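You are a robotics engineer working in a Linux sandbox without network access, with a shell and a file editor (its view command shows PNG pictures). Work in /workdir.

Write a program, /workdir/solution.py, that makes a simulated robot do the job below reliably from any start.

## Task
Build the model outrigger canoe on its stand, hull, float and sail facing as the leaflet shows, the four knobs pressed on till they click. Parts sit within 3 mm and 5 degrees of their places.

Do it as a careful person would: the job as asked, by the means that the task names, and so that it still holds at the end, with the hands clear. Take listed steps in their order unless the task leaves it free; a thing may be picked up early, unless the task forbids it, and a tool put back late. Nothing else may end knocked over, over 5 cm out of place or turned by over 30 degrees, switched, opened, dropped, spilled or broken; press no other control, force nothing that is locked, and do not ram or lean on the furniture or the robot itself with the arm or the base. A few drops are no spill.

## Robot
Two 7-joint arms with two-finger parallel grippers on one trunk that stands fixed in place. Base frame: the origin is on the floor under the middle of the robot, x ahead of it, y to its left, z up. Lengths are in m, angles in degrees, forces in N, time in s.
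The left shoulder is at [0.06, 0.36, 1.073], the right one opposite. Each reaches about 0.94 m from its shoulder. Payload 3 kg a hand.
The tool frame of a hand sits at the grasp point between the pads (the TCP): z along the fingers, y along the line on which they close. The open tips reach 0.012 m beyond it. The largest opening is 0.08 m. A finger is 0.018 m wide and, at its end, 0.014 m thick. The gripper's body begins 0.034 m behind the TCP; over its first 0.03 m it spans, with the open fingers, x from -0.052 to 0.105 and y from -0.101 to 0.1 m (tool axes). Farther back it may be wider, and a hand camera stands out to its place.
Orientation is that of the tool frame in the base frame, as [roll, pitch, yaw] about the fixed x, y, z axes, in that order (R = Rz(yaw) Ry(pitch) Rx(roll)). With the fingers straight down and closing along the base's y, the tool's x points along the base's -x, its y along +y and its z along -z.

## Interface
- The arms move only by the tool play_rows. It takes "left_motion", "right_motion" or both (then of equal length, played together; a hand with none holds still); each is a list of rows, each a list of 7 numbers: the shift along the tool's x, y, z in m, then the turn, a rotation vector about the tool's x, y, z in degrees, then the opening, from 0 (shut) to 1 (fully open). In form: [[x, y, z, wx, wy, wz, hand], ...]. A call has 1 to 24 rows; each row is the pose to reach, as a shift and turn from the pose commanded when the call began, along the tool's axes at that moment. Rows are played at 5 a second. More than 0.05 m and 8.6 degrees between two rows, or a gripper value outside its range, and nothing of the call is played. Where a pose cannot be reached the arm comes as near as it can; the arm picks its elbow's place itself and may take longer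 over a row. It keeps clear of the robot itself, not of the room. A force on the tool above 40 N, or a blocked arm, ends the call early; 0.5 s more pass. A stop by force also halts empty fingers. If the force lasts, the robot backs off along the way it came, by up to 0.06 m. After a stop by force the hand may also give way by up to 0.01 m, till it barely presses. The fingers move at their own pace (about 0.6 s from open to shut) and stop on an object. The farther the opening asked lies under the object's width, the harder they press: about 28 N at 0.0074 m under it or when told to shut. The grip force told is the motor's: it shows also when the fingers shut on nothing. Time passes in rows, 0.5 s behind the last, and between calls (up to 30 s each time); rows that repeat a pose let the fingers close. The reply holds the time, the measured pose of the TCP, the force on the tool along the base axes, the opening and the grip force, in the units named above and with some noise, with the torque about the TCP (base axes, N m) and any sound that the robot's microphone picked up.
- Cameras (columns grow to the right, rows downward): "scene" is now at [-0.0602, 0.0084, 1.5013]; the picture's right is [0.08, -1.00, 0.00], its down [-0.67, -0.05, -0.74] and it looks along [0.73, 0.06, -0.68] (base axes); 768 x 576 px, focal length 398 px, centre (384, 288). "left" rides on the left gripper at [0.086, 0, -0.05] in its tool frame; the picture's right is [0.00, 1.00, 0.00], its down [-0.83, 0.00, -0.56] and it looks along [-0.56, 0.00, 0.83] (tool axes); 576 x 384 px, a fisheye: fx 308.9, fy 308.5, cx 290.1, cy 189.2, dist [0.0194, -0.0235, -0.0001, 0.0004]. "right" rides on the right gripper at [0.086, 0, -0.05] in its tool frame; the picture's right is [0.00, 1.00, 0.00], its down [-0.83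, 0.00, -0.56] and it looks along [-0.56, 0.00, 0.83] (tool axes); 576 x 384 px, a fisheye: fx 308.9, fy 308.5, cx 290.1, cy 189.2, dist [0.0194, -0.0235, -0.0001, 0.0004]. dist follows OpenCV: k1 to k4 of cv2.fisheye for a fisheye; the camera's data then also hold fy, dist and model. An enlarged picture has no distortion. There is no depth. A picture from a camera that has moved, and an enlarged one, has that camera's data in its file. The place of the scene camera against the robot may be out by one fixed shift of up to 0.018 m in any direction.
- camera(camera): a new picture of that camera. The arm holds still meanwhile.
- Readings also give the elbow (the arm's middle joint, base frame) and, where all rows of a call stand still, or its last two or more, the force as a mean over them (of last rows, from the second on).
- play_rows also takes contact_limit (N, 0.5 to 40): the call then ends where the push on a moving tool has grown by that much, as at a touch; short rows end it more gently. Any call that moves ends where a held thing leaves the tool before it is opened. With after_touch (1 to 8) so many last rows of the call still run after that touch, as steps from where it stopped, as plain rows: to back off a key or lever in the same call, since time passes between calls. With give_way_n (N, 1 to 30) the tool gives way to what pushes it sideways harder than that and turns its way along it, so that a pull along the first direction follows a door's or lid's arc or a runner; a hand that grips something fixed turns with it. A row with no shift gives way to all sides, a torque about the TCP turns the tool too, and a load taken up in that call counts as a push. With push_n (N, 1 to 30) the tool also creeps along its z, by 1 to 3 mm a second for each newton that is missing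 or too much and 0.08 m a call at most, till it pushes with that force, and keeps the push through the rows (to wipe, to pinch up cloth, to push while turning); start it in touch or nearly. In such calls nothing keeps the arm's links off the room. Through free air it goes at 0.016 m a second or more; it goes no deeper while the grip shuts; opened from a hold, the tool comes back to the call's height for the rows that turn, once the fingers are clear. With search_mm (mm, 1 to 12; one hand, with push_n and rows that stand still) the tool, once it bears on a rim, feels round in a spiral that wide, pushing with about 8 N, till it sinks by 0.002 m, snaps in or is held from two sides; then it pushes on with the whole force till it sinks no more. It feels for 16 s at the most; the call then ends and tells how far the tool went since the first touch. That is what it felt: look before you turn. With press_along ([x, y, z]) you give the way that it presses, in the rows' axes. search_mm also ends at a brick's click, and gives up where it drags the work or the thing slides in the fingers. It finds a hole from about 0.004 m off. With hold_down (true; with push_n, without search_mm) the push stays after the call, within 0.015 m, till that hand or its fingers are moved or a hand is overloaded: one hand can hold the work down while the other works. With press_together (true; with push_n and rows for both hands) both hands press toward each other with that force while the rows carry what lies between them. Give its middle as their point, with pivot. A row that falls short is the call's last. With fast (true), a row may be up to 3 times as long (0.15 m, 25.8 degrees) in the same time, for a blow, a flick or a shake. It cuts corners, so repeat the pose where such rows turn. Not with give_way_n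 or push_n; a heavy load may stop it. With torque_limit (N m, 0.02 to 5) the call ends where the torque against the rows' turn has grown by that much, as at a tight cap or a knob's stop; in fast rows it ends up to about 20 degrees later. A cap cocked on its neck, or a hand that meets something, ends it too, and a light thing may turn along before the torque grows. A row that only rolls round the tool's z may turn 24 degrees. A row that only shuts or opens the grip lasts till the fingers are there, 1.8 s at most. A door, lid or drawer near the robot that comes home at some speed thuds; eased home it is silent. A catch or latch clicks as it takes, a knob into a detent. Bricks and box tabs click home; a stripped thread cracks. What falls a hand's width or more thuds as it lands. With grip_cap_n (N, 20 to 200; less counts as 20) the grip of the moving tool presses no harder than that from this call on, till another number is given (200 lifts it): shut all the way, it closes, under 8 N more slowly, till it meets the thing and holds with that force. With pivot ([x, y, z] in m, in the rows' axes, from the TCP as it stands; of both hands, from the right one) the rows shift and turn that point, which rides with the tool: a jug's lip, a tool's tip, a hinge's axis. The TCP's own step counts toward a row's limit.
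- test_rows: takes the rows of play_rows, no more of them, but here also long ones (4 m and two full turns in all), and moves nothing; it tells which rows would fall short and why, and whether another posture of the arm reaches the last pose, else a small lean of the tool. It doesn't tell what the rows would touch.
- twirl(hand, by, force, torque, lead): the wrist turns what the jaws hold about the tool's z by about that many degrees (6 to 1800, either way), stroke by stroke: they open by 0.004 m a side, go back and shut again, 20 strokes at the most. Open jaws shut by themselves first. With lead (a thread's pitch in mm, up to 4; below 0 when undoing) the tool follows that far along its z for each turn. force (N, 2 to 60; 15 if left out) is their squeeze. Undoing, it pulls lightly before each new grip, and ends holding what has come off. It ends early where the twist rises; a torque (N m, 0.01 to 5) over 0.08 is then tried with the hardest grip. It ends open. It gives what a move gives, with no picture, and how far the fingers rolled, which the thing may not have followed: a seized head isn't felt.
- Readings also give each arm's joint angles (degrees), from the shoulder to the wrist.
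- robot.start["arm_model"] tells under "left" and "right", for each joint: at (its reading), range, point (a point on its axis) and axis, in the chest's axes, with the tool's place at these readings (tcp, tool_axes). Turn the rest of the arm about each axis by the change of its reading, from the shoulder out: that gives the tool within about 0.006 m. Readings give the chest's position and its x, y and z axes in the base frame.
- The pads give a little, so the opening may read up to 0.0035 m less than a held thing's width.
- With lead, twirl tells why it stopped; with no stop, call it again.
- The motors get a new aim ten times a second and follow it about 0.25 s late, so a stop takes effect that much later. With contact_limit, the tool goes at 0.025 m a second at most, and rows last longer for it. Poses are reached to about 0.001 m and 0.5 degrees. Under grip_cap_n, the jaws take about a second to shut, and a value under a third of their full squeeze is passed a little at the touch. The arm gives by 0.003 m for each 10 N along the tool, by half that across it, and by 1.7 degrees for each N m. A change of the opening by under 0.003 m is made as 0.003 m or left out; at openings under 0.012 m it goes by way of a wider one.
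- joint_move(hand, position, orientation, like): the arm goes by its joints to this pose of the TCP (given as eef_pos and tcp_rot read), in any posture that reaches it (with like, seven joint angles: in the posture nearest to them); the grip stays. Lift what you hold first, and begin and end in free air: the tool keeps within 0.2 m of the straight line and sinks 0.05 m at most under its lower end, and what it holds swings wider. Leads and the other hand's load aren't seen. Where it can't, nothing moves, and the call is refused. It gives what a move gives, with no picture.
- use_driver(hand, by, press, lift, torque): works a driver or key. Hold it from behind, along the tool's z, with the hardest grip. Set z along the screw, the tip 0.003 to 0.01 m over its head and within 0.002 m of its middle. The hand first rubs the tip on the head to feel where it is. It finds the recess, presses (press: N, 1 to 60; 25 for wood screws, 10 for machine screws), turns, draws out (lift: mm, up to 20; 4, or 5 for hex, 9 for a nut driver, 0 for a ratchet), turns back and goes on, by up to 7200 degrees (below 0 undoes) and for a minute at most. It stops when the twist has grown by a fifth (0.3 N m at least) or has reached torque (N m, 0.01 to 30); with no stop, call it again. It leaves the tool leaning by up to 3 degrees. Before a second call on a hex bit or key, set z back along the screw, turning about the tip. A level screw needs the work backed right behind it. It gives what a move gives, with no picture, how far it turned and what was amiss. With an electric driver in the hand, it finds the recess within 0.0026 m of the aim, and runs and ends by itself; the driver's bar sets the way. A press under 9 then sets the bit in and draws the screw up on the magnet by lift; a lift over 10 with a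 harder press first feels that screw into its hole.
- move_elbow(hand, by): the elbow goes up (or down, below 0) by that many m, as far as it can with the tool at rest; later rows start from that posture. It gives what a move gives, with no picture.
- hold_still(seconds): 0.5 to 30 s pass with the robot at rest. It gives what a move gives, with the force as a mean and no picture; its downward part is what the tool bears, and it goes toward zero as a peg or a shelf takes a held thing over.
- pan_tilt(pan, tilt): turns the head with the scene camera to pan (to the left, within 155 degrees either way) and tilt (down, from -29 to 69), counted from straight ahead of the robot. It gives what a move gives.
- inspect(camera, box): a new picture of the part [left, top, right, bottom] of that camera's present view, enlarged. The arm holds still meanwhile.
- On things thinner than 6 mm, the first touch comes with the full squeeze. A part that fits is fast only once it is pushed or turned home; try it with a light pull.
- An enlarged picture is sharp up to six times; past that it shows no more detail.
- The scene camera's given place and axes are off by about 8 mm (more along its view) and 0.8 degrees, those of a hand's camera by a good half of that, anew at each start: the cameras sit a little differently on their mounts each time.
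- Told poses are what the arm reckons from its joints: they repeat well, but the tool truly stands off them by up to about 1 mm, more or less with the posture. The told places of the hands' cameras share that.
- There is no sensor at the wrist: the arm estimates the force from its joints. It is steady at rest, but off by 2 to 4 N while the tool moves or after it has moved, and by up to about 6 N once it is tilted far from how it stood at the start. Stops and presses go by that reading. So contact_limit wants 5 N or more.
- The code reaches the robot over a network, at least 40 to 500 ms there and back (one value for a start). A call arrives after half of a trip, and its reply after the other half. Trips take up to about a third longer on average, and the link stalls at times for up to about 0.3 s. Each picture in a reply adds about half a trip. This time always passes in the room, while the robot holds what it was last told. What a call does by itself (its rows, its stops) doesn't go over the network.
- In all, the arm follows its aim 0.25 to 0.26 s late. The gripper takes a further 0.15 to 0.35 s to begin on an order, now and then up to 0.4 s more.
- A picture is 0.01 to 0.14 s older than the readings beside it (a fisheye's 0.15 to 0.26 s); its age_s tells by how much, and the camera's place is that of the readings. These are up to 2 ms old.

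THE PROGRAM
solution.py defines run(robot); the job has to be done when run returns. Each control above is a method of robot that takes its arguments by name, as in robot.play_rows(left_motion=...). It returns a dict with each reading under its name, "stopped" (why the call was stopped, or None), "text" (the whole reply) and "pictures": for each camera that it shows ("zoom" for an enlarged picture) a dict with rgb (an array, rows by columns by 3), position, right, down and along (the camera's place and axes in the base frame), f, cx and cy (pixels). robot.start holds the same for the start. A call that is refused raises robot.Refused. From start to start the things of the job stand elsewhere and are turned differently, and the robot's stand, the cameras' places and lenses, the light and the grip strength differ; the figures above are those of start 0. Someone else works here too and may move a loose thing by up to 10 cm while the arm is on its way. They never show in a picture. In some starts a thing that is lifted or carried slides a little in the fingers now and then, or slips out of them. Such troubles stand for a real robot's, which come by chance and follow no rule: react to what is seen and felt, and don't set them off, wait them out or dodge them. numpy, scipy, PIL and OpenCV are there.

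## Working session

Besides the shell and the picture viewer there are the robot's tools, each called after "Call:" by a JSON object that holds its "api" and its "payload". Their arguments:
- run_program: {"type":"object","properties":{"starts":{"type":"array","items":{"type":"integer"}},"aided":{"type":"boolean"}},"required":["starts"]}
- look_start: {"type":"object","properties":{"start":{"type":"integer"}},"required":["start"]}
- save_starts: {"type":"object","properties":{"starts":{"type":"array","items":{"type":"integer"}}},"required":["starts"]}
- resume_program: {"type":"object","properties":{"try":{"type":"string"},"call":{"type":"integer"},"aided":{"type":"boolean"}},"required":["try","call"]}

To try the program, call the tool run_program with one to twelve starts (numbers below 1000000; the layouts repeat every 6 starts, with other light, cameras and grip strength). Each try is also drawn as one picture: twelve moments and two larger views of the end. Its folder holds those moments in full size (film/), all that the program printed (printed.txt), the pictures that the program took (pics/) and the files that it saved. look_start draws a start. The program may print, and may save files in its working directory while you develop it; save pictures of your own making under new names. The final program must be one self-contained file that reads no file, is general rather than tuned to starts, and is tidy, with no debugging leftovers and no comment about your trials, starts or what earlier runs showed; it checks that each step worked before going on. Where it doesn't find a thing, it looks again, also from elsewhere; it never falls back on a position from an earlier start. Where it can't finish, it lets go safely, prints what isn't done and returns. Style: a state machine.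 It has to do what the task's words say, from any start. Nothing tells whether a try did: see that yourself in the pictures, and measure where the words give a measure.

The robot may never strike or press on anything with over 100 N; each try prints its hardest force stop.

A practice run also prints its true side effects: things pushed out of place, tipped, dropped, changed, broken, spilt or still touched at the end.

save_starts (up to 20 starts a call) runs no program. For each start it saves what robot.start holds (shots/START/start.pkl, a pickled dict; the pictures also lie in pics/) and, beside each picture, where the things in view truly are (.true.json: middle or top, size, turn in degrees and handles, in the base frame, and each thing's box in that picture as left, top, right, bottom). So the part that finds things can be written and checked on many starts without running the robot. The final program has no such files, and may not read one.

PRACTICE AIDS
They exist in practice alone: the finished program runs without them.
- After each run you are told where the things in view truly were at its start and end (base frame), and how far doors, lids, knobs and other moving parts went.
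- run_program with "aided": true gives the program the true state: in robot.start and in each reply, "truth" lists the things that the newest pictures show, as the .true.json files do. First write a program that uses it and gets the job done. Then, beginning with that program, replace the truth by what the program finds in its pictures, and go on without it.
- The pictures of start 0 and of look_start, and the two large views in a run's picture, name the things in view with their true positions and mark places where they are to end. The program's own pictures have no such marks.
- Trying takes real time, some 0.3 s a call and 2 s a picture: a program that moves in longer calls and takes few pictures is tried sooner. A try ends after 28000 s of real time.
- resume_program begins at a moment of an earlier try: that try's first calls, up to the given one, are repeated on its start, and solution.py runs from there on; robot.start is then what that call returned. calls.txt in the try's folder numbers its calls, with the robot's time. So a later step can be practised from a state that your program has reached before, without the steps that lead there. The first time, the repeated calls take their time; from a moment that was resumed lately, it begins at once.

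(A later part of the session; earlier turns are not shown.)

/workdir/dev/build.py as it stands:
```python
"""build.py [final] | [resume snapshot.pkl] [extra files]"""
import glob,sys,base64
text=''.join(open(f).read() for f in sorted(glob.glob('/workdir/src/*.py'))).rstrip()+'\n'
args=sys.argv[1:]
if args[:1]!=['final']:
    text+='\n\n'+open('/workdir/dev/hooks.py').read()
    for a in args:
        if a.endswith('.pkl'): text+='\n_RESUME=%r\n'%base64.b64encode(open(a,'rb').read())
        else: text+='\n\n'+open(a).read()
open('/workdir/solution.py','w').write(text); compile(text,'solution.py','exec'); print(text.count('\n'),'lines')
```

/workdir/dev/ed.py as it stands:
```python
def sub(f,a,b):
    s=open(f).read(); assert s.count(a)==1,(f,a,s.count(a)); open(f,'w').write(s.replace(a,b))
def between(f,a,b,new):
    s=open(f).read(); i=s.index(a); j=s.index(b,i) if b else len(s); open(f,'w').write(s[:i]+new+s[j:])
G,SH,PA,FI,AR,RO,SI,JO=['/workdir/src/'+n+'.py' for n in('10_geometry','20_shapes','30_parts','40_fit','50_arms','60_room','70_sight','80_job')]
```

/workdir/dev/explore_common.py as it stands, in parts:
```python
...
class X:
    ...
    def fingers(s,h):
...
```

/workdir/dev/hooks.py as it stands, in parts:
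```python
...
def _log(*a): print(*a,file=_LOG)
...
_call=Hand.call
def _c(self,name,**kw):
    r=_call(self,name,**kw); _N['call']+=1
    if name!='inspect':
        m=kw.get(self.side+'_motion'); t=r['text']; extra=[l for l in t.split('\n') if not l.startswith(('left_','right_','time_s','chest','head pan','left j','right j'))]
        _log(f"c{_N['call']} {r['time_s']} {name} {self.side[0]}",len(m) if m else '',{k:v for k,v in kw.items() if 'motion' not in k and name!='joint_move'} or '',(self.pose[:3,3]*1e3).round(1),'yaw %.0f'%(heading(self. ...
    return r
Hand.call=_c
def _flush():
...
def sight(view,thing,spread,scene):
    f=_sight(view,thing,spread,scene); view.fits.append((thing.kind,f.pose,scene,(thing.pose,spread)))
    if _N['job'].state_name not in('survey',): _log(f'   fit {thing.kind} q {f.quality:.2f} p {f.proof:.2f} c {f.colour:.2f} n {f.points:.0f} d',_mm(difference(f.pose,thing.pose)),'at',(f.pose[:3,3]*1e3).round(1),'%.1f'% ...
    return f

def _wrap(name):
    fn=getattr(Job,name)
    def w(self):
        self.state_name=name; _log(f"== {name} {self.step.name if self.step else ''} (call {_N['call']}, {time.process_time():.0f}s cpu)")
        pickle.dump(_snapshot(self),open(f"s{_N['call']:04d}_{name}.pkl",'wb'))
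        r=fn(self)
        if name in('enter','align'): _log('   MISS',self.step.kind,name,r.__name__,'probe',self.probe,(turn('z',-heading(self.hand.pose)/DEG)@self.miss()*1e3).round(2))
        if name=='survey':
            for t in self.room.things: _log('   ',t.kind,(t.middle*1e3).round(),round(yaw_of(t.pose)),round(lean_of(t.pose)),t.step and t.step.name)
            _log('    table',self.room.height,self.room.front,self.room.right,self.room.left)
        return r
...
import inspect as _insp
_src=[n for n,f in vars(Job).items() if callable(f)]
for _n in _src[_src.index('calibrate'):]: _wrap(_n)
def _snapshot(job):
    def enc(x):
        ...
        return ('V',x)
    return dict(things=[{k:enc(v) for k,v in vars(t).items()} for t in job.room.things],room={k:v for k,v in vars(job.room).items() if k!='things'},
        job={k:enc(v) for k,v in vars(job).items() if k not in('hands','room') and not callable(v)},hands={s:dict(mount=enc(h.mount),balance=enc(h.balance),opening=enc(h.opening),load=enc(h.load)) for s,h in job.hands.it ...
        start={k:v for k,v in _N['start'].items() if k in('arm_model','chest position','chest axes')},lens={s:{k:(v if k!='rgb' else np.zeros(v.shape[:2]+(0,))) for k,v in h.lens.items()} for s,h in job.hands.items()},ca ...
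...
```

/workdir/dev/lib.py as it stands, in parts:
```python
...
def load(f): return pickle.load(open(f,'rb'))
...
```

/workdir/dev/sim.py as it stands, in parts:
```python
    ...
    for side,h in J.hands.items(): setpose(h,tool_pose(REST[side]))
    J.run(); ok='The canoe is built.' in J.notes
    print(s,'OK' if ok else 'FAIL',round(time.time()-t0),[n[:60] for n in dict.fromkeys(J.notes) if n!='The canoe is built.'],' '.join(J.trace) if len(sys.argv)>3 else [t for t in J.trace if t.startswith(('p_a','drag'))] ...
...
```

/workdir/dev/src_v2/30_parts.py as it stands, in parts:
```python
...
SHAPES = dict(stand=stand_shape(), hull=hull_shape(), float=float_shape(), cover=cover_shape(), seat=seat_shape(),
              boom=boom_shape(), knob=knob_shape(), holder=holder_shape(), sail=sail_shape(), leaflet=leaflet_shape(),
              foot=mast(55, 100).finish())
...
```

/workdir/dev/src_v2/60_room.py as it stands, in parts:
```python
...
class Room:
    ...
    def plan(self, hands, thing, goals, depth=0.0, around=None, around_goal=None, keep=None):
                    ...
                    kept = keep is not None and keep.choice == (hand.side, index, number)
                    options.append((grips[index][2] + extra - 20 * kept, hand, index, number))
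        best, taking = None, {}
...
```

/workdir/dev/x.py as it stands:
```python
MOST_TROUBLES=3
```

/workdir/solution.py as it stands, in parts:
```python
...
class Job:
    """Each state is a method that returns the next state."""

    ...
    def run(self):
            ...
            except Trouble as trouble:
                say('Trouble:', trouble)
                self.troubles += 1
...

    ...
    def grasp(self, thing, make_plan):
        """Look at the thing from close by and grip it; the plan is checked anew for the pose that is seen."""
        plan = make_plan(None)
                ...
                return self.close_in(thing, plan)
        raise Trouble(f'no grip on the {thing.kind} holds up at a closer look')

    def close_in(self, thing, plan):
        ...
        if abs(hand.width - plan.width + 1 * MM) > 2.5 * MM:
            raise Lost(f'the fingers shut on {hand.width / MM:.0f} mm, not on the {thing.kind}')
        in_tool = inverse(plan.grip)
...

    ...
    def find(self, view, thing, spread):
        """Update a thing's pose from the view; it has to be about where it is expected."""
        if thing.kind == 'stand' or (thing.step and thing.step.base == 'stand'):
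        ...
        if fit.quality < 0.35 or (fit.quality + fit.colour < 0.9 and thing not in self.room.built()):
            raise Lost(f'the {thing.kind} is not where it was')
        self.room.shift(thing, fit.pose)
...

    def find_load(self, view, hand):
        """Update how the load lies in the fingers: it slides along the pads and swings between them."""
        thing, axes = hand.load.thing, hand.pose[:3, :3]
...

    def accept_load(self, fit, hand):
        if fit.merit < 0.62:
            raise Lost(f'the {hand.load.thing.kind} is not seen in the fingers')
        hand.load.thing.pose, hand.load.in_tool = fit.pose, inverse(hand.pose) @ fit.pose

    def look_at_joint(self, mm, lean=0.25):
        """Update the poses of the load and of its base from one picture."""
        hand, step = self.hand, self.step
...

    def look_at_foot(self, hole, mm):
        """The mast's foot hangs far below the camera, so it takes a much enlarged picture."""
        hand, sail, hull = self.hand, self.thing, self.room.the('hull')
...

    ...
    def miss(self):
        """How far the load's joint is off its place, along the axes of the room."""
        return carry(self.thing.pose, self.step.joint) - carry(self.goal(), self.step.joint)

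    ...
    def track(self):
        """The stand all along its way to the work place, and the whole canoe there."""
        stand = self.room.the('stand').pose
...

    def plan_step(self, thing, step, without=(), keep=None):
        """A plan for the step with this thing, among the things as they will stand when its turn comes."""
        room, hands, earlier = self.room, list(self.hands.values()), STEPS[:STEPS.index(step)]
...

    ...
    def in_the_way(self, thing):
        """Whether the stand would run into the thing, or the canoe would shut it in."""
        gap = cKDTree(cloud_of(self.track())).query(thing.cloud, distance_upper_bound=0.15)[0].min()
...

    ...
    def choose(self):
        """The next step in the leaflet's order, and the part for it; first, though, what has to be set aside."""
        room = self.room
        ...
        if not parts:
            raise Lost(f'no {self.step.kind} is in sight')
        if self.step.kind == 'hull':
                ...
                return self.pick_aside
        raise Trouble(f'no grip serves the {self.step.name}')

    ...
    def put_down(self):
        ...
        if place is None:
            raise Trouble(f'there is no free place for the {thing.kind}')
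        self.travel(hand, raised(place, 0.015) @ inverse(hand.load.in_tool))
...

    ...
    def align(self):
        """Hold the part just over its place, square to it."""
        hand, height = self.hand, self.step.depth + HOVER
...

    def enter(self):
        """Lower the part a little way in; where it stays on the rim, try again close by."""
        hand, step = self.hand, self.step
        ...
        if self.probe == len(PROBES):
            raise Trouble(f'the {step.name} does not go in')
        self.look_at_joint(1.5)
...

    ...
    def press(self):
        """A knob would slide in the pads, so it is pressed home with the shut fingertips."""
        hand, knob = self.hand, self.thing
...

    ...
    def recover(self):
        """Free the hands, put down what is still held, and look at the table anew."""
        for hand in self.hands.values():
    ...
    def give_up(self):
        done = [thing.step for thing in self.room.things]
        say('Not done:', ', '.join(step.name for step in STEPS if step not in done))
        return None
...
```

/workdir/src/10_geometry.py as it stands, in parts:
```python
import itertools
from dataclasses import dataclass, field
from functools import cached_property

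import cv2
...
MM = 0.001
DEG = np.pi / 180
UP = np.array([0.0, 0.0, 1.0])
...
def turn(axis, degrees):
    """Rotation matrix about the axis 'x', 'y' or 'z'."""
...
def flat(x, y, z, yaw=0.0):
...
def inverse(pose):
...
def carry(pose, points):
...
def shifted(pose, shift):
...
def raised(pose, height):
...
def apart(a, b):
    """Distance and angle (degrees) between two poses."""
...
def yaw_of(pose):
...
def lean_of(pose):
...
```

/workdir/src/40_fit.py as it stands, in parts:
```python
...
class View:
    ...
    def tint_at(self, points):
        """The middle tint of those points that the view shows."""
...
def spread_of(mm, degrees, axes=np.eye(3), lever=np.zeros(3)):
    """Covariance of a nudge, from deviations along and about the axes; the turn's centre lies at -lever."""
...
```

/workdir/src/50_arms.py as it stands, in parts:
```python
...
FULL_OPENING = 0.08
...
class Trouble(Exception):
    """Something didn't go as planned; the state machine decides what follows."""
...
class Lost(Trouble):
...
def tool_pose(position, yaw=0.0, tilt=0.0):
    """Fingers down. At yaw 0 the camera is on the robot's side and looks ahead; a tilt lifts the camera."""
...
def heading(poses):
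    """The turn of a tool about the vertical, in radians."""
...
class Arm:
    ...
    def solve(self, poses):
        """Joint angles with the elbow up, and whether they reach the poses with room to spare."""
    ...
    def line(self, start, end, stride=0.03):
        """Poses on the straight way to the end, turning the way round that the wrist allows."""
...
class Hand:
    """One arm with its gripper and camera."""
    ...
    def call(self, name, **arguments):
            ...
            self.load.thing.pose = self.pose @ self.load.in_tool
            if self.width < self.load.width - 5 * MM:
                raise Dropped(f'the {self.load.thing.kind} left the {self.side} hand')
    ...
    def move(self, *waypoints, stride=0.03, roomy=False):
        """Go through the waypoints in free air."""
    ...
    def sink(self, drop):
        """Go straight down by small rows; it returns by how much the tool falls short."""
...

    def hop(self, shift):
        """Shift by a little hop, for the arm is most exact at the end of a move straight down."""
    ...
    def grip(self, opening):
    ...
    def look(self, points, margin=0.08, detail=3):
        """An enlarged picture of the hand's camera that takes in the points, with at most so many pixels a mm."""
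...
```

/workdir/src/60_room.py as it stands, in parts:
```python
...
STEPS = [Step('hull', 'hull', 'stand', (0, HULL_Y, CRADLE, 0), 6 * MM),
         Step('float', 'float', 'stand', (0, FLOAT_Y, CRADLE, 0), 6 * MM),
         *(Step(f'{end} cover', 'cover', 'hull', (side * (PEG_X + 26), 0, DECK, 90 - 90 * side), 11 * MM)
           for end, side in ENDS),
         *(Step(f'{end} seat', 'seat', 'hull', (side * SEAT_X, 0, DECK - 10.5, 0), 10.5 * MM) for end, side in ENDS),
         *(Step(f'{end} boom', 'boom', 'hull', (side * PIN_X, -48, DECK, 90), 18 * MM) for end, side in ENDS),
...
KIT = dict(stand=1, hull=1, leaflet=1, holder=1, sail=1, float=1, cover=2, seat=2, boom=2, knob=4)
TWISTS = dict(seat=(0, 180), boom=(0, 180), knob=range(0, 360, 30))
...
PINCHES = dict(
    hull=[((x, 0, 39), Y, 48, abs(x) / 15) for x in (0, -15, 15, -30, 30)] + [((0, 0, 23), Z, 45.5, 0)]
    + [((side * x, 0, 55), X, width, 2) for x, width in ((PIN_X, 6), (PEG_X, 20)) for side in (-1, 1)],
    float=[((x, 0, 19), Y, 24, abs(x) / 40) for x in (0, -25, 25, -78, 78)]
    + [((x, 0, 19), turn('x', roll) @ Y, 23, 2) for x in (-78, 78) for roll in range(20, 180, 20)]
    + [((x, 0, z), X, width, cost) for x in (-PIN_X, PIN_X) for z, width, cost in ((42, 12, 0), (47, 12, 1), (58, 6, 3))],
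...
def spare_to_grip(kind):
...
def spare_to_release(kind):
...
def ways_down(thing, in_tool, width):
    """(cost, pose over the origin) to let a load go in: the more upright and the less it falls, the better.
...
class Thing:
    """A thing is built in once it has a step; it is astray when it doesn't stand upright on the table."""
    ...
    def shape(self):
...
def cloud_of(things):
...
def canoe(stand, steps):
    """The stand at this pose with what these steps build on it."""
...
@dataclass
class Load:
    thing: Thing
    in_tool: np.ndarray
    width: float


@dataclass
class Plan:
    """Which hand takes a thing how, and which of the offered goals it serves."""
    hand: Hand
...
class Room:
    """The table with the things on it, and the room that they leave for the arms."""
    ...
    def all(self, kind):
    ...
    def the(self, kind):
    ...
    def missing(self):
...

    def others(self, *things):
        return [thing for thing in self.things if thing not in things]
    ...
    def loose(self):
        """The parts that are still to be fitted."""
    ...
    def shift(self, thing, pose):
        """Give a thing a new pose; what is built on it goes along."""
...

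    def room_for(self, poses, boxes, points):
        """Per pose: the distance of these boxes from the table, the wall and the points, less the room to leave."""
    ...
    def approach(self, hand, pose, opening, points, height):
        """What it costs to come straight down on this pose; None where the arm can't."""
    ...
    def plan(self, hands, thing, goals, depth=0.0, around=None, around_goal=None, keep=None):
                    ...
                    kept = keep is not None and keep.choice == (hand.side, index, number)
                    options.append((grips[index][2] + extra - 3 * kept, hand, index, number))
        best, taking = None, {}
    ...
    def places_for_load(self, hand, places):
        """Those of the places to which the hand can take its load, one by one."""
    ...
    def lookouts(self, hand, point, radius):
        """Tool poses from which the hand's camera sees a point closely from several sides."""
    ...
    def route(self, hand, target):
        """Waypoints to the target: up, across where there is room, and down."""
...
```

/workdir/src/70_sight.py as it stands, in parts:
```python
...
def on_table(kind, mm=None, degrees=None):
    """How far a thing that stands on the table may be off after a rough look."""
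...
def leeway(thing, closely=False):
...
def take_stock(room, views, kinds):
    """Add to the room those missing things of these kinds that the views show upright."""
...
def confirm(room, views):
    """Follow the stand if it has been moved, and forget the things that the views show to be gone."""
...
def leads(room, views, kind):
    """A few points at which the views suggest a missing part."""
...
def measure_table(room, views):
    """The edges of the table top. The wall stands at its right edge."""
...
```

```bash
cd /workdir; cat > src/80_job.py <<'E'
# --------------------------------------------------------- the state machine

REST = dict(left=(0.45, 0.55, 1.05), right=(0.42, -0.36, 1.05))
OVERVIEWS = [dict(left=(0.55, 0.29, 1.12), right=(0.53, -0.16, 1.13)),
             dict(left=(0.66, 0.42, 1.1), right=(0.62, -0.02, 1.12)),
             dict(left=(0.62, 0.12, 1.1), right=(0.6, -0.34, 1.12))]
HALVES = dict(left=(-0.12, 0.62), right=(-0.52, 0.25))
HOVER, ENTRY = 2.5 * MM, 4 * MM
TIGHT = ('cover', 'seat', 'sail')
PROBES = [(0, 0), (0, 0), (-1, 0), (1, 0), (0, 1), (0, -1), (-2, 0), (2, 0)]
PRESS_LIMIT = 35
PATIENCE, TROUBLE, DETOUR = 40, 3, 1


def say(*words):
    print(*words, flush=True)


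class Skills:
    """Moving and looking, as the states need them."""

    def __init__(self, robot):
        readings = dict(robot.start)
        self.hands = {side: Hand(robot, side, readings) for side in ('left', 'right')}
        self.room = Room()

    def other(self, hand):
        return self.hands['left' if hand.side == 'right' else 'right']

    def free_hands(self):
        return [hand for hand in self.hands.values() if not hand.load]

    def travel(self, hand, target):
        self.rest(self.other(hand))
        hand.move(*self.room.route(hand, target), stride=0.02 if hand.load else 0.04, roomy=True)

    def rest(self, hand):
        if not hand.load and apart(hand.pose, tool_pose(REST[hand.side]))[0] > 0.02:
            hand.move(*self.room.route(hand, tool_pose(REST[hand.side])), stride=0.04, roomy=True)

    def grasp(self, thing, make_plan):
        """Look at the thing from close by and grip it; the plan is checked anew for the pose that is seen."""
        plan = make_plan(None)
        for _ in range(3):
            if plan is None:
                break
            hand = plan.hand
            hand.opening = plan.width + spare_to_grip(thing.kind)
            self.travel(hand, raised(thing.pose @ plan.grip, 0.045))
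            self.find(hand.look(thing.corners, 0.15), thing, leeway(thing))
            former, plan = plan, make_plan(plan)
            if plan and plan.choice == former.choice:
                self.close_in(thing, plan)
                return plan
        raise Trouble(f'no grip on the {thing.kind} holds up at a closer look')

    def close_in(self, thing, plan):
        hand = plan.hand
        hand.move(raised(thing.pose @ plan.grip, 0.025))
        self.find(hand.look(thing.corners, 0.12), thing, leeway(thing, closely=True))
        hand.move(raised(thing.pose @ plan.grip, 0.012), stride=0.012)
        hand.move(thing.pose @ plan.grip, stride=0.006)
        seen = inverse(hand.pose) @ thing.pose
        hand.grip(0)
        if not max(plan.width - 6 * MM, 2.5 * MM) < hand.width < plan.width + (6 if thing.astray else 2) * MM:
            self.room.forget(thing)
            raise Lost(f'the fingers shut on {hand.width / MM:.0f} mm, not on the {thing.kind}')
        in_tool = inverse(plan.grip)
        in_tool[[0, 2], 3] = seen[[0, 2], 3]
        hand.load = Load(thing, in_tool, hand.width, thing.astray)

    def lift(self, hand):
        """Draw the load up, the sail along its mast, and see how it hangs in the fingers."""
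        thing = hand.load.thing
        upright_sail = thing.kind == 'sail' and not thing.astray
        hand.move(shifted(hand.pose, thing.pose[:3, 2] * 0.04 if upright_sail else UP * 0.02), stride=0.008)
        self.find_load(hand.look(thing.corners, 0.2), hand)

    def release(self, hand, kind, way_out):
        hand.load = None
        hand.grip(hand.width + MM + spare_to_release(kind))
        hand.move(shifted(hand.pose, way_out), stride=0.01)

    def set_down(self, hand, places):
        """Lower the load on the first of the places that the hand can serve, and let go."""
        thing, place = hand.load.thing, None
        for batch in places:
            place = next(self.room.places_for_load(hand, batch), None)
            if place is not None:
                break
        else:
            raise Trouble(f'there is no free place for the {thing.kind}')
        self.travel(hand, raised(place, 0.02) @ inverse(hand.load.in_tool))
        with suppress(Lost):
            self.find_load(hand.look(thing.corners, 0.2), hand)
        hand.move(raised(place, 0.008) @ inverse(hand.load.in_tool), stride=0.006)
        hand.touch_down(thing.pose[2, 3] - place[2, 3])
        self.release(hand, thing.kind, UP * 0.04)
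        thing.pose = place

    def overview(self, places):
        """A wide view of its half of the table from each hand."""
        views = []
        for side, hand in self.hands.items():
            hand.opening = 0.0
            self.travel(hand, tool_pose(places[side], tilt=-18))
            hand.grip(0)
            views.append(hand.look([(x, y, self.room.height) for x in (0.5, 1.0) for y in HALVES[side]], 0))
        return views

    def examine(self, kind, point):
        """Look at a point closely from several sides; a part of this kind that lies there joins the room."""
        room, radius, views = self.room, SHAPES[kind].radius, []
        hand, poses = max(((hand, room.lookouts(hand, point, radius)) for hand in self.free_hands()),
                          key=lambda pair: len(pair[1]) - np.linalg.norm(pair[0].pose[:3, 3] - point))
        around = point + np.array(list(itertools.product((-1, 1), (-1, 1), (0,)))) * (0.03 + 0.8 * radius)
        for pose in poses:
            hand.opening = FULL_OPENING
            self.travel(hand, pose)
            views.append(hand.look(around, 0.0, detail=2.5))
        thing = recognise(room, views, kind) if len(views) > 1 else None
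        room.things += [thing] if thing else []
        return thing

    def find(self, view, thing, spread):
        """Update a thing's pose from the view; it has to be about where it is expected."""
        room = self.room
        if thing.kind == 'stand' or (thing.step and thing.step.base == 'stand'):
            level = room.height + CRADLE * MM * (thing.kind != 'stand')
            room.shift(thing, flat(*thing.pose[:2, 3], level, yaw_of(thing.pose)))
        fit = sight(view, thing, spread, room.scene(thing))
        if fit.merit < (0.4 if thing in room.built() else 0.58):
            room.forget(thing)
            raise Lost(f'the {thing.kind} is not where it was')
        room.shift(thing, fit.pose)
        return fit

    def find_load(self, view, hand):
        """Update how the load lies in the fingers: it slides along the pads and swings between them."""
        thing, axes = hand.load.thing, hand.pose[:3, :3]
        lever, scene = thing.pose[:3, 3] - hand.pose[:3, 3], self.room.scene(thing)
        fit = sight(view, thing, spread_of((1, 0.4, 1), (0.6, 1.5, 1), axes, lever), scene)
        for enough, mm, degrees in ((0.8, (5, 0.7, 7), (2, 10, 3)), (0.6, (5, 1.5, 7), (8, 20, 8))):
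            if min(fit.quality, fit.proof) < enough:
                slid = sight(view, thing, spread_of(mm, degrees, axes, lever), scene)
                fit = slid if slid.merit > fit.merit + 0.05 else fit
        self.accept_load(fit, hand)

    def accept_load(self, fit, hand):
        if fit.merit < 0.62:
            raise Lost(f'the {hand.load.thing.kind} is not seen in the fingers')
        hand.load.thing.pose, hand.load.in_tool = fit.pose, inverse(hand.pose) @ fit.pose


class Planner(Skills):
    """What to take next, where to put what is in the way, and where to slide the stand."""

    def __init__(self, robot):
        super().__init__(robot)
        self.step = self.stand_home = self.work_place = None

    def stand_is_away(self):
        return apart(self.room.the('stand').pose, self.work_place)[0] > 0.02

    def track(self):
        """The stand all along its way to the work place, and the whole canoe there."""
        stand = self.room.the('stand').pose
        if not self.stand_is_away():
            return canoe(stand, STEPS)
        way = [Thing('stand', between(stand, self.work_place, share)) for share in (0, 0.3, 0.6)]
        return way + canoe(self.work_place, STEPS)

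    def plan_step(self, thing, step, without=(), keep=None):
        """A plan for the step with this thing, among the things as they will stand when its turn comes."""
        room, earlier, away = self.room, STEPS[:STEPS.index(step)], self.stand_is_away()
        if thing.astray:
            return None
        built = room.built()
        if away or step is not self.step:
            built = canoe(self.work_place if away else room.the('stand').pose, earlier)
        gone = {other.kind for other in earlier + [step]} if step is not self.step else ()
        rest = [other for other in room.others(thing, *room.built(), *without) if other.kind not in gone]
        bases = {other.kind: other.pose for other in built}
        goals = [step.goal(bases, twist) for twist in TWISTS.get(step.kind, (0,))]
        if step.kind == 'hull' and away:
            return room.plan([self.hands['right']], thing, goals, step.depth, room.built() + rest, built + rest, keep)
        return room.plan(self.free_hands(), thing, goals, step.depth, built + rest, keep=keep)

    def next_step_for(self, thing):
        return next(step for step in self.room.to_do() if step.kind == thing.kind)

    def in_the_way(self, thing):
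        """Whether the stand would run into the thing, or the canoe would shut it in."""
        gap = cKDTree(cloud_of(self.track())).query(thing.cloud, distance_upper_bound=0.15)[0].min()
        return gap < 0.012 or (gap < 0.15 and self.plan_step(thing, self.next_step_for(thing)) is None)

    def free_places(self, thing, rest=np.eye(4)):
        return self.room.free_places(thing, self.room.others(thing) + self.track(), rest)

    def spare_places(self, thing):
        """A free place to which the thing can be taken, and from which it can be fitted; or none."""
        room, hands = self.room, self.free_hands()
        if room.plan(hands, thing, [None]) is None:
            return []
        if thing.astray:
            return [None]
        places = (place for place in self.free_places(thing)[:60] if room.plan(hands, thing, [place])
                  and self.plan_step(Thing(thing.kind, place), self.next_step_for(thing), [thing]))
        return list(itertools.islice(places, 1))

    def places_to_let_go(self, hand):
        """Batches of poses for the load, from the most upright that the grip allows on."""
        for _, rest in ways_down(hand.load.thing, hand.load.in_tool, hand.width):
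            yield self.free_places(hand.load.thing, rest)

    def neighbours(self, thing):
        """The loose parts that keep the hands off this one."""
        room, hands = self.room, self.free_hands()
        near = [other for other in room.loose() if other is not thing and other.kind != 'sail'
                and np.linalg.norm(other.middle - thing.middle) < 0.13 + other.shape.radius + thing.shape.radius]
        return near if room.plan(hands, thing, [None], around=room.others(thing, *near)) else []

    def handle(self):
        """The stand is slid by the float, or by its cradle while that is empty."""
        return next((thing for thing in self.room.built() if thing.kind == 'float'), self.room.the('stand'))

    def plan_slide(self, place, keep=None):
        room, handle = self.room, self.handle()
        goal = place @ inverse(room.the('stand').pose) @ handle.pose
        around = room.slid(place, handle) + room.others(*room.riders())
        return room.plan(self.free_hands(), handle, [goal], around_goal=around, keep=keep)

    def stand_places(self, thing):
        """A place near by to which the stand can be slid, so that the thing is no longer shut in; or none."""
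        room = self.room
        shifts = sorted(itertools.product((0, -0.015, 0.03, 0.06), (0, -0.04, 0.04, -0.08, 0.08), [0]), key=np.linalg.norm)
        for place in (shifted(room.the('stand').pose, shift) for shift in shifts[1:] if thing not in room.riders()):
            around = room.slid(place) + room.others(thing, *room.riders())
            if room.can_slide(place) and room.plan(self.free_hands(), thing, [None], around=around):
                if self.plan_slide(place):
                    return [place]
        return []


class Job(Planner):
    """Each state is a method that returns the next state."""

    def __init__(self, robot):
        super().__init__(robot)
        self.hand = self.thing = self.place = None
        self.twist = self.attempt = 0
        self.patience, self.unsure, self.doubts = PATIENCE, False, []

    def run(self):
        state = self.calibrate
        while state:
            try:
                state = state() if self.patience > 0 else self.give_up()
            except (Trouble, ValueError) as trouble:
                say('Trouble:', trouble)
                self.patience -= TROUBLE
                state = self.recover

    # ---- the joint that is being made

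    def goal(self):
        return self.step.goal({thing.kind: thing.pose for thing in self.room.built()}, self.twist)

    def miss(self):
        """How far the load's joint is off its place, along the axes of the room."""
        return carry(self.thing.pose, self.step.joint) - carry(self.goal(), self.step.joint)

    def look_at_joint(self, mm, lean=0.25):
        """Update the poses of the load and of its base from one picture."""
        hand, step = self.hand, self.step
        around = np.array(list(itertools.product((-1, 1), repeat=3))) * (0.09, 0.09, 0)
        joint = carry(self.goal(), step.joint)
        if step.kind == 'sail':
            return self.look_at_foot(joint + UP * step.depth, mm)
        view = hand.look(np.r_[self.thing.corners, joint + around])
        self.find_load(view, hand)
        for kind in {'boom': ('hull', 'float'), 'hull': ()}.get(step.kind, (step.base,)):
            give = 0.15 if kind == 'stand' else lean
            self.find(view, self.room.the(kind), spread_of([mm, mm, 0.3 + give], [give, give, mm / 2]))

    def look_at_foot(self, hole, mm):
        """The mast's foot hangs far below the camera, so it takes a much enlarged picture."""
        hand, sail, hull = self.hand, self.thing, self.room.the('hull')
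        self.find_load(hand.look(sail.corners), hand)
        view = hand.look([hole, sail.pose[:3, 3]], 0.16, detail=5)
        self.find(view, hull, on_table('hull', mm, 0.2))
        spread = spread_of(0.2, (0.3, 0.3, 0.7), lever=sail.pose[:3, 3] - hand.pose[:3, 3])
        self.accept_load(sight(view, Thing('foot', sail.pose), spread, self.room.scene(sail)), hand)

    def in_place(self, thing):
        distance, angle = apart(thing.pose, self.goal())
        return distance < 3.5 * MM and (lean_of(thing.pose) if thing.kind == 'knob' else angle) < 3.5

    # ---- states: finding things

    def calibrate(self):
        for side, hand in self.hands.items():
            for places in OVERVIEWS:
                if hand.trust < 0.65:
                    hand.move(tool_pose(places[side]), stride=0.04, roomy=True)
                    hand.calibrate()
        return self.survey

    def survey(self):
        """Find the table and all that stands on it, from further places where something is missing."""
        room = self.room
        for places in OVERVIEWS:
            views = self.overview(places)
            if room.front is None:
                for hand, view in zip(self.hands.values(), views):
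                    top = itertools.product(np.linspace(0.56, 0.95, 40), np.linspace(*HALVES[hand.side], 70), [room.height])
                    hand.balance = view.balance = view.tint_at(np.array(list(top)))
                measure_table(room, views)
            take_stock(room, views, KIT)
            if not room.missing():
                break
        self.stand_home = room.the('stand').pose
        self.work_place = flat(room.front + 0.1, self.stand_home[1, 3], room.height, -90)
        return self.review if room.missing() else self.choose

    def review(self):
        """See what is still where it was, and look closely wherever a missing part may lie."""
        room, self.unsure = self.room, False
        for places in OVERVIEWS:
            views = self.overview(places)
            if places is OVERVIEWS[0]:
                confirm(room, views)
            take_stock(room, views, ('leaflet', 'holder', 'sail'))
            for kind in (kind for kind in room.missing() if kind in PINCHES):
                for _ in range(KIT[kind] - len(room.all(kind))):
                    if not any(self.examine(kind, point) for point in leads(room, views, kind)):
                        break
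            if not room.missing():
                break
        return self.choose

    # ---- states: making room

    def choose(self):
        """The next step in the leaflet's order, and the part for it; first, though, what has to be set aside."""
        room = self.room
        if not room.to_do():
            return self.return_stand
        if self.step is not room.to_do()[0]:
            self.step, self.twist = room.to_do()[0], 0
        parts = [thing for thing in room.loose() if thing.kind == self.step.kind]
        if not parts:
            raise Lost(f'no {self.step.kind} is in sight')
        for self.thing, self.twist in itertools.product(parts, TWISTS.get(self.step.kind, (0,))):
            if self.in_place(self.thing):
                return self.press if self.step.kind == 'knob' else self.fitted
        crowded = self.step.kind == 'hull' or self.stand_is_away()
        if self.set_aside(thing for thing in room.loose() if (thing.kind != 'sail' or thing in parts) and (
                thing.astray or (crowded and thing.kind not in ('hull', 'sail') and self.in_the_way(thing)))):
            return self.pick_aside
        if self.step.kind != 'hull' and self.stand_is_away():
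            self.place = self.work_place
            if room.can_slide(self.place) and self.plan_slide(self.place):
                return self.slide_stand
            self.work_place = room.the('stand').pose
        plans = [(self.plan_step(thing, self.step), thing) for thing in parts]
        if any(plan for plan, _ in plans):
            self.thing = min((pair for pair in plans if pair[0]), key=lambda pair: pair[0].cost)[1]
            return self.pick
        return self.make_room

    def set_aside(self, things):
        """Choose the first of the things for which there is a spare place."""
        for self.thing in things:
            for self.place in self.spare_places(self.thing):
                return True
        return False

    def make_room(self):
        """No grip serves both ends: move the part itself, else what lies next to it, else the stand."""
        parts = [thing for thing in self.room.loose() if thing.kind == self.step.kind]
        if self.set_aside(thing for thing in parts if thing.kind != 'sail'):
            return self.pick_aside
        for thing in parts:
            near = sorted(self.neighbours(thing), key=lambda other: cKDTree(other.cloud).query(thing.middle)[0])
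            if self.set_aside(near):
                return self.pick_aside
            for self.place in self.stand_places(thing):
                return self.slide_stand
        raise Trouble(f'no grip serves the {self.step.name}')

    def pick_aside(self):
        self.patience -= DETOUR
        self.hand = self.grasp(self.thing, lambda keep: self.room.plan(
            self.free_hands(), self.thing, [self.place], keep=keep)).hand
        self.lift(self.hand)
        return self.hold_up if self.thing.kind == 'sail' else self.put_down

    def put_down(self):
        """Set the load down, at the spare place if there is one, and see how it has come to rest."""
        room, hand, thing = self.room, self.hand, self.thing
        spare, self.place = [] if self.place is None else [self.place[None]], None
        self.set_down(hand, itertools.chain(spare, self.places_to_let_go(hand)))
        if thing.astray or lean_of(thing.pose) > 1:
            room.forget(thing)
            if not self.examine(thing.kind, thing.middle):
                raise Lost(f'the {thing.kind} is not where it was let go')
        else:
            self.find(hand.look(thing.corners, 0.15), thing, on_table(thing.kind))
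        return self.review if self.unsure else self.choose

    def hold_up(self):
        """A fallen sail is held upright by its lower end, for the other hand to take it by its top."""
        room, hand, sail = self.room, self.hand, self.thing
        inward = -1 if hand.side == 'left' else 1
        grid = itertools.product((0.06, 0.14), (0.58, 0.68, 0.48), (-0.2, -0.1, 0, 0.1), range(0, 360, 20))
        places = np.array([flat(x, y * inward, room.height + z, yaw) for z, x, y, yaw in grid])
        places = places[(places @ inverse(hand.load.in_tool))[:, 1, 2] * inward > 0.3]
        for place in room.places_for_load(hand, places):
            held = Thing('sail', place)
            if room.is_clear(held, sail) and self.plan_step(held, self.step, [sail]):
                self.travel(hand, place @ inverse(hand.load.in_tool))
                self.find_load(hand.look(sail.corners), hand)
                sail.astray = False
                return self.pick
        raise Trouble('there is no place at which both hands reach the sail')

    def hold_aside(self):
        """The far cradle is out of reach, and the hull has lain in the stand's way: hold it aside for a while."""
        room, hand = self.room, self.hand
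        places = np.array([flat(room.front + x, self.work_place[1, 3] - 0.37, room.height + z, -90)
                           for z in (0.035, 0.07) for x in (0.08, 0.04, 0)])
        place = next((place for place in room.places_for_load(hand, places)
                      if room.is_clear(Thing('hull', place), self.thing)), places[-1])
        self.travel(hand, place @ inverse(hand.load.in_tool))
        self.place = self.work_place
        return self.slide_stand

    def slide_stand(self):
        room, stand = self.room, self.room.the('stand')
        self.patience -= DETOUR
        hand = self.grasp(self.handle(), lambda keep: self.plan_slide(self.place, keep)).hand
        target, hand.load = self.place @ inverse(stand.pose) @ hand.pose, None
        hand.move(target, stride=0.01)
        room.shift(stand, self.place)
        self.release(hand, 'stand', UP * 0.1)
        self.find(hand.look(stand.corners), stand, on_table('stand'))
        self.place = None
        if self.other(hand).load:
            return self.bring
        return self.review if any(thing.astray for thing in room.things) else self.choose

    # ---- states: fitting a part

    def pick(self):
        thing, self.place = self.thing, None
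        plan = self.grasp(thing, lambda keep: self.plan_step(thing, self.step, keep=keep))
        self.hand, self.twist = plan.hand, TWISTS.get(thing.kind, (0,))[plan.goal]
        helper = self.other(self.hand)
        if helper.load:
            self.release(helper, thing.kind, -0.1 * helper.pose[:3, 2])
        self.lift(self.hand)
        return self.hold_aside if self.stand_is_away() else self.bring

    def bring(self):
        hand, step = self.hand, self.step
        if step.kind == 'hull':
            stand, sightings = self.room.the('stand'), []
            for side in (-0.17, 0.08):
                self.travel(hand, self.goal() @ flat(0.02, side, 0.09) @ inverse(hand.load.in_tool))
                sightings.append(self.find(hand.look(stand.corners), stand, spread_of([2, 2, 0.5], [0.15, 0.15, 1])))
            stand.pose = between(sightings[0].pose, sightings[1].pose, 0.5)
        self.travel(hand, raised(self.goal(), step.depth + 0.02) @ inverse(hand.load.in_tool))
        self.look_at_joint(2.5)
        self.attempt = 0
        return self.align

    def align(self):
        """Hold the part just over its place, square to it."""
        hand, height = self.hand, self.step.depth + HOVER
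        for _ in range(3):
            hand.move(raised(self.goal(), height + 3 * MM) @ inverse(hand.load.in_tool), stride=0.006)
            self.look_at_joint(0.8)
            distance, angle = apart(self.thing.pose, raised(self.goal(), height + 3 * MM))
            if distance < 2 * MM and angle < 0.7:
                break
        play = (0.4 if self.step.kind in TIGHT else 1) * MM
        aim = turn('z', heading(hand.pose) / DEG) @ np.r_[np.array(PROBES[self.attempt]) * (play + 0.2 * MM), height]
        for gain in (1, 0.8, 0.6, 0.6, 0.6, 0.6, 0.6, 0.6):
            hand.hop((aim - self.miss()) * (gain, gain, 1))
            if np.linalg.norm((self.miss() - aim)[:2]) < 0.6 * play:
                break
        return self.enter

    def enter(self):
        """Lower the part a little way in; where it stays on the rim, try again close by."""
        hand, step = self.hand, self.step
        short = hand.sink(self.miss()[2] - (step.depth - ENTRY) * (step.base != 'stand'))
        self.look_at_joint(0.8, 1.5 if step.kind == 'cover' else 0.25)
        if self.miss()[2] < step.depth - 2.6 * MM and short < 2.5 * MM:
            return self.seat
        hand.move(raised(hand.pose, 0.008 + max(short, 0)), stride=0.004)
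        self.attempt += 1
        if self.attempt == len(PROBES):
            raise Trouble(f'the {step.name} does not go in')
        self.look_at_joint(1.5)
        return self.align

    def seat(self):
        hand, knob = self.hand, self.step.kind == 'knob'
        short = hand.sink(self.miss()[2] - (1.5 if knob else 0.5) * MM)
        if short > 1.5 * MM:
            hand.move(raised(hand.pose, short - MM), stride=0.004)
        self.release(hand, self.step.kind, UP * (0.02 if knob else 0.04))
        self.thing.pose = self.goal()
        return self.press if knob else self.check

    def press(self):
        """A knob would slide in the pads, so it is pressed home with the shut fingertips."""
        hand, knob = self.hand, self.thing
        top = carry(self.goal(), (0, 0, knob.shape.high[2]))
        if np.linalg.norm(hand.pose[:3, 3] - top) > 0.03:
            plan = self.room.plan(self.free_hands(), Thing('knob', self.goal()), [None], around=self.room.others(knob))
            if plan is None:
                raise Trouble(f'no hand reaches the {self.step.name}')
            hand = self.hand = plan.hand
            self.travel(hand, raised(self.goal() @ plan.grip, 0.025))
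        hand.grip(0)
        for _ in range(3):
            self.find(hand.look(knob.corners, 0.3), knob, spread_of([1.5, 1.5, 0.5], 1))
            hand.move(tool_pose(top + UP * 0.0165, heading(hand.pose) / DEG), stride=0.004)
            clicked = hand.press(PRESS_LIMIT)
            hand.move(raised(hand.pose, 0.015), stride=0.008)
            if clicked:
                return self.fitted
        self.doubts.append(f'the {self.step.name} was pressed hard, but no click was heard')
        return self.fitted

    def check(self):
        """See that the part sits in its place; one that doesn't has to be taken out again."""
        room, thing, step = self.room, self.thing, self.step
        view = self.hand.look(thing.corners, 0.3)
        if step.base != 'stand':
            self.find(view, room.the(step.base), on_table('hull', 1, 0.5))
        thing.pose = self.goal()
        self.find(view, thing, spread_of([1, 1, 2], [2, 2, 1]))
        if self.in_place(thing):
            return self.fitted
        room.forget(thing)
        raise Trouble(f'the {step.name} does not sit in its place')

    def fitted(self):
        if self.step.base != 'stand':
            self.thing.pose = self.goal()
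        self.thing.step, self.thing.astray, self.patience = self.step, False, PATIENCE
        return self.choose

    # ---- states: the end, and troubles

    def return_stand(self):
        """Push the stand back to where it stood, with two fingertips against its near edge."""
        room, stand = self.room, self.room.the('stand')
        pusher = tool_pose((0, -0.094, 0.0175), -90, 30)
        behind = stand.pose @ flat(0, -0.01, 0) @ pusher
        points = cloud_of(room.others(*room.built()))
        pushes = np.arange(self.stand_home[0, 3] - stand.pose[0, 3], 0.01, -0.01)
        for push, hand in itertools.product(pushes, self.hands.values()):
            place = shifted(stand.pose, (push, 0, 0))
            if (room.can_slide(place) and hand.arm.solve((place @ pusher)[None])[1][0]
                    and room.approach(hand, behind, FULL_OPENING, points, 0.05) is not None):
                break
        else:
            return self.finish
        hand.opening = FULL_OPENING
        self.travel(hand, shifted(behind, -0.06 * behind[:3, 2]))
        hand.move(behind, stride=0.01)
        hand.move(stand.pose @ pusher, stride=0.003)
        hand.move(place @ pusher, stride=0.005)
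        room.shift(stand, place)
        hand.move(place @ flat(0, -0.03, 0.01) @ pusher, shifted(place @ pusher, (-0.1, 0, 0.12)), stride=0.01)
        self.find(hand.look(stand.corners), stand, on_table('stand', 10, 4))
        return self.finish

    def finish(self):
        for hand in self.hands.values():
            self.rest(hand)
        if apart(self.room.the('stand').pose, self.stand_home)[0] > 0.04:
            self.doubts.append('the stand is not back where it stood')
        say('The canoe is built' + (', but ' + '; '.join(self.doubts) if self.doubts else '') + '.')
        return None

    def recover(self):
        """Free the hands, put down what is still held, and look at the table anew."""
        self.unsure, self.place = True, None
        for hand in self.hands.values():
            if hand.load and hand.load.is_gone(hand.width):
                self.room.forget(hand.load.thing)
                hand.load = None
            if not hand.load and hand.opening == 0 and hand.width > 2 * MM:
                hand.grip(hand.width + 0.008)
            if hand.pose[2, 3] < 0.98:
                hand.move(raised(hand.pose, 0.04), stride=0.01)
        for hand in self.hands.values():
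            if hand.load:
                self.hand, self.thing = hand, hand.load.thing
                self.room.things += [self.thing] * (self.thing not in self.room.things)
                if self.thing.kind == 'sail':
                    return self.hold_up if hand.load.pinched else self.bring
                return self.put_down
        return self.survey if self.work_place is None else self.review

    def give_up(self):
        for hand in self.hands.values():
            with suppress(Trouble, ValueError):
                if hand.load and not hand.load.is_gone(hand.width):
                    self.set_down(hand, self.places_to_let_go(hand))
            with suppress(Trouble, ValueError):
                if not hand.load or hand.load.is_gone(hand.width):
                    self.release(hand, 'stand', UP * 0.02)
                    self.rest(hand)
        say('Not done:', ', '.join(step.name for step in self.room.to_do()) or 'putting the stand back')
        return None


def run(robot):
    Job(robot).run()
E
cat > /tmp/e3.py <<'E'
exec(open('/workdir/dev/ed.py').read())
sub(G,"import itertools\nfrom dataclasses import dataclass, field\n","import itertools\nfrom contextlib import suppress\nfrom dataclasses import dataclass\n")
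sub(RO,"extra - 3 * kept","extra - 20 * kept")
sub(RO,'''class Load:
    thing: Thing
    in_tool: np.ndarray
    width: float
''','''class Load:
    thing: Thing
    in_tool: np.ndarray
    width: float
    pinched: bool

    def is_gone(self, width):
        return width < 2 * MM or width < 0.6 * self.width
''')
sub(AR,"if self.width < self.load.width - 5 * MM:","if self.load.is_gone(self.width):")
sub(AR,'''    def hop(self, shift):''','''    def touch_down(self, drop):
        """Go straight down, but no farther than to a touch."""
        self.play(self.arm.line(self.pose, raised(self.pose, -drop), 2 * MM), contact_limit=8)

    def hop(self, shift):''')
sub(RO,'''    def others(self, *things):''','''    def forget(self, thing):
        """A loose thing that isn't where it was has to be found anew."""
        if thing in self.things and thing not in self.built():
            self.things.remove(thing)

    def to_do(self):
        return [step for step in STEPS if all(thing.step is not step for thing in self.things)]

    def others(self, *things):''')
sub(RO,'''    def room_for(self, poses''','''    def riders(self):
        """The stand and all that would slide along with it."""
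        back = inverse(self.the('stand').pose)
        return self.built() + [thing for thing in self.loose()
                               if np.all(np.abs(carry(back, thing.middle)[:2]) < SHAPES['stand'].high[:2])]

    def slid(self, place, *but):
        """The riders as they would stand with the stand at this place."""
        change = place @ inverse(self.the('stand').pose)
        return [Thing(thing.kind, change @ thing.pose) for thing in self.riders() if thing not in but]

    def can_slide(self, place):
        """Whether the stand gets to this place without running into anything."""
        stand, points = self.the('stand').pose, cKDTree(np.r_[cloud_of(self.others(*self.riders())), [(9, 9, 9)]])
        gaps = [points.query(cloud_of(self.slid(between(stand, place, share))), distance_upper_bound=0.02)[0].min()
                for share in np.linspace(0, 1, 2 + int(apart(stand, place)[0] / 0.012))]
        return min(gaps) > min(gaps[0] - MM, 7 * MM)

    def is_clear(self, thing, *but):
        """Whether the thing has room where it is."""
        return cKDTree(thing.cloud).query(cloud_of(self.others(*but)), distance_upper_bound=0.03)[0].min() > 0.012

    def room_for(self, poses''')
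H='/workdir/dev/hooks.py'
sub(H,"_src=[n for n,f in vars(Job).items() if callable(f)]\nfor _n in _src[_src.index('calibrate'):]: _wrap(_n)","_src=[n for n,f in vars(Job).items() if callable(f)]\nfor _n in _src[_src.index('calibrate'):]:\n    if _n!='set_aside': _wrap(_n)")
sub(H,"'probe',self.probe","'probe',self.attempt")
sub(H,"if name=='survey':","if name in('survey','review'):")
sub(H,"round(lean_of(t.pose)),t.step and t.step.name)","round(lean_of(t.pose)),t.step and t.step.name,'ASTRAY'*t.astray)")
sub(H,"not in('survey',)","not in('survey','review')")
sub(H,"dict(mount=enc(h.mount),","dict(trust=enc(h.trust),mount=enc(h.mount),")
sub(H,"    r=_call(self,name,**kw); _N['call']+=1\n","    _N['call']+=1\n    try: r=_call(self,name,**kw)\n    except Dropped:\n        _log(f\"c{_N['call']} DROP\",self.side,(self.pose[:3,3]*1e3).round(1),self.readings['text'].split('\\n')[-1][:80]); raise\n")
sub(H,"def _wrap(name):","""_rec=recognise
def recognise(room,views,kind):
    t=_rec(room,views,kind)
    _log('   RECOGNISE',kind,[v.n for v in views],t and ((t.middle*1e3).round(1),'lean %.0f'%lean_of(t.pose),t.astray))
    if t:
        for v in views:
            v.fits.append((kind,t.pose,room.scene(),None)); _N['last']=v; _flush()
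    return t
def _wrap(name):""")
open('/workdir/dev/x.py','w').write('PATIENCE=16\n')
E
python3 /tmp/e3.py; python3 dev/build.py final; time python3 dev/t_survey.py runs 035
```

```text
2167 linesTraceback (most recent call last):
  File "/workdir/dev/t_survey.py", line 13, in <module>
    run=os.path.basename(d); judge(run,[view_of(run,n) for n in(5,6)],truth(int(run.split('start')[1])%6))
                             ~~~~~^^^^^^^^^^^^^^^^^^^^^^^^^^^^^^^^^^^^^^^^^^^^^^^^^^^^^^^^^^^^^^^^^^^^^^^^
  File "/workdir/dev/t_survey.py", line 3, in judge
    t0=time.time(); room=Room(); measure_table(room,vs); take_stock(room,vs); msg=[]; left=list(room.things)
                                                         ~~~~~~~~~~^^^^^^^^^
TypeError: take_stock() missing 1 required positional argument: 'kinds'

real	0m0.578s
user	0m0.614s
sys	0m0.084s
```

```bash
cd /workdir; sed -i 's/take_stock(room,vs)/take_stock(room,vs,KIT)/' dev/t_survey.py; export OMP_NUM_THREADS=1 OPENBLAS_NUM_THREADS=1; (python3 dev/t_survey.py runs 029 032 035 > /tmp/s1.txt 2>&1 &) ; python3 dev/t_survey.py 1002 1022 2>&1 | tail -22; sleep 20; cat /tmp/s1.txt
```

```text
1002 9s 0.523 -0.539 0.654 []
1003 9s 0.518 -0.535 0.686 []
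1004 9s 0.521 -0.541 0.617 ['YAW sail 10']
1005 9s 0.534 -0.529 0.690 []
1006 9s 0.550 -0.538 0.701 []
1007 9s 0.535 -0.542 0.701 []
1008 9s 0.554 -0.541 0.699 []
1009 9s 0.531 -0.544 0.689 []
1010 10s 0.525 -0.539 0.650 ['YAW sail 10']
1011 9s 0.527 -0.544 0.685 []
1012 10s 0.524 -0.539 0.695 ['MISS sail', 'FALSE sail [ 845. -276.  861.]']
1013 9s 0.540 -0.543 0.678 []
1014 8s 0.523 -0.541 0.685 ['MISS stand', 'MISS float', 'FALSE stand [810. 105. 751.]', 'FALSE float [879. 302. 772.]']
1015 9s 0.523 -0.543 0.687 []
1016 9s 0.517 -0.545 0.672 []
1017 9s 0.520 -0.532 0.713 ['YAW sail -13']
1018 10s 0.520 -0.530 0.700 []
1019 9s 0.529 -0.532 0.705 ['YAW sail -11']
1020 9s 0.526 -0.529 0.682 []
1021 10s 0.524 -0.546 0.666 []
029_start12 8s 0.525 -0.538 0.699 []
029_start13 9s 0.525 -0.538 0.697 []
029_start14 8s 0.523 -0.539 0.695 ['YAW stand 179']
029_start15 9s 0.525 -0.538 0.696 []
029_start16 10s 0.523 -0.536 0.695 []
029_start17 9s 0.526 -0.539 0.695 []
032_start18 8s 0.526 -0.538 0.695 ['YAW stand -180']
032_start19 9s 0.526 -0.538 0.695 []
032_start20 9s 0.525 -0.538 0.695 ['MISS stand']
032_start21 10s 0.524 -0.538 0.694 []
032_start22 10s 0.525 -0.538 0.694 []
032_start23 9s 0.526 -0.539 0.696 []
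035_start24 9s 0.526 -0.535 0.694 []
035_start25 9s 0.525 -0.538 0.693 []
035_start26 9s 0.524 -0.539 0.698 []
035_start27 10s 0.524 -0.540 0.694 []
035_start28 10s 0.523 -0.539 0.695 []
035_start29 10s 0.524 -0.540 0.695 ['MISS sail']
```

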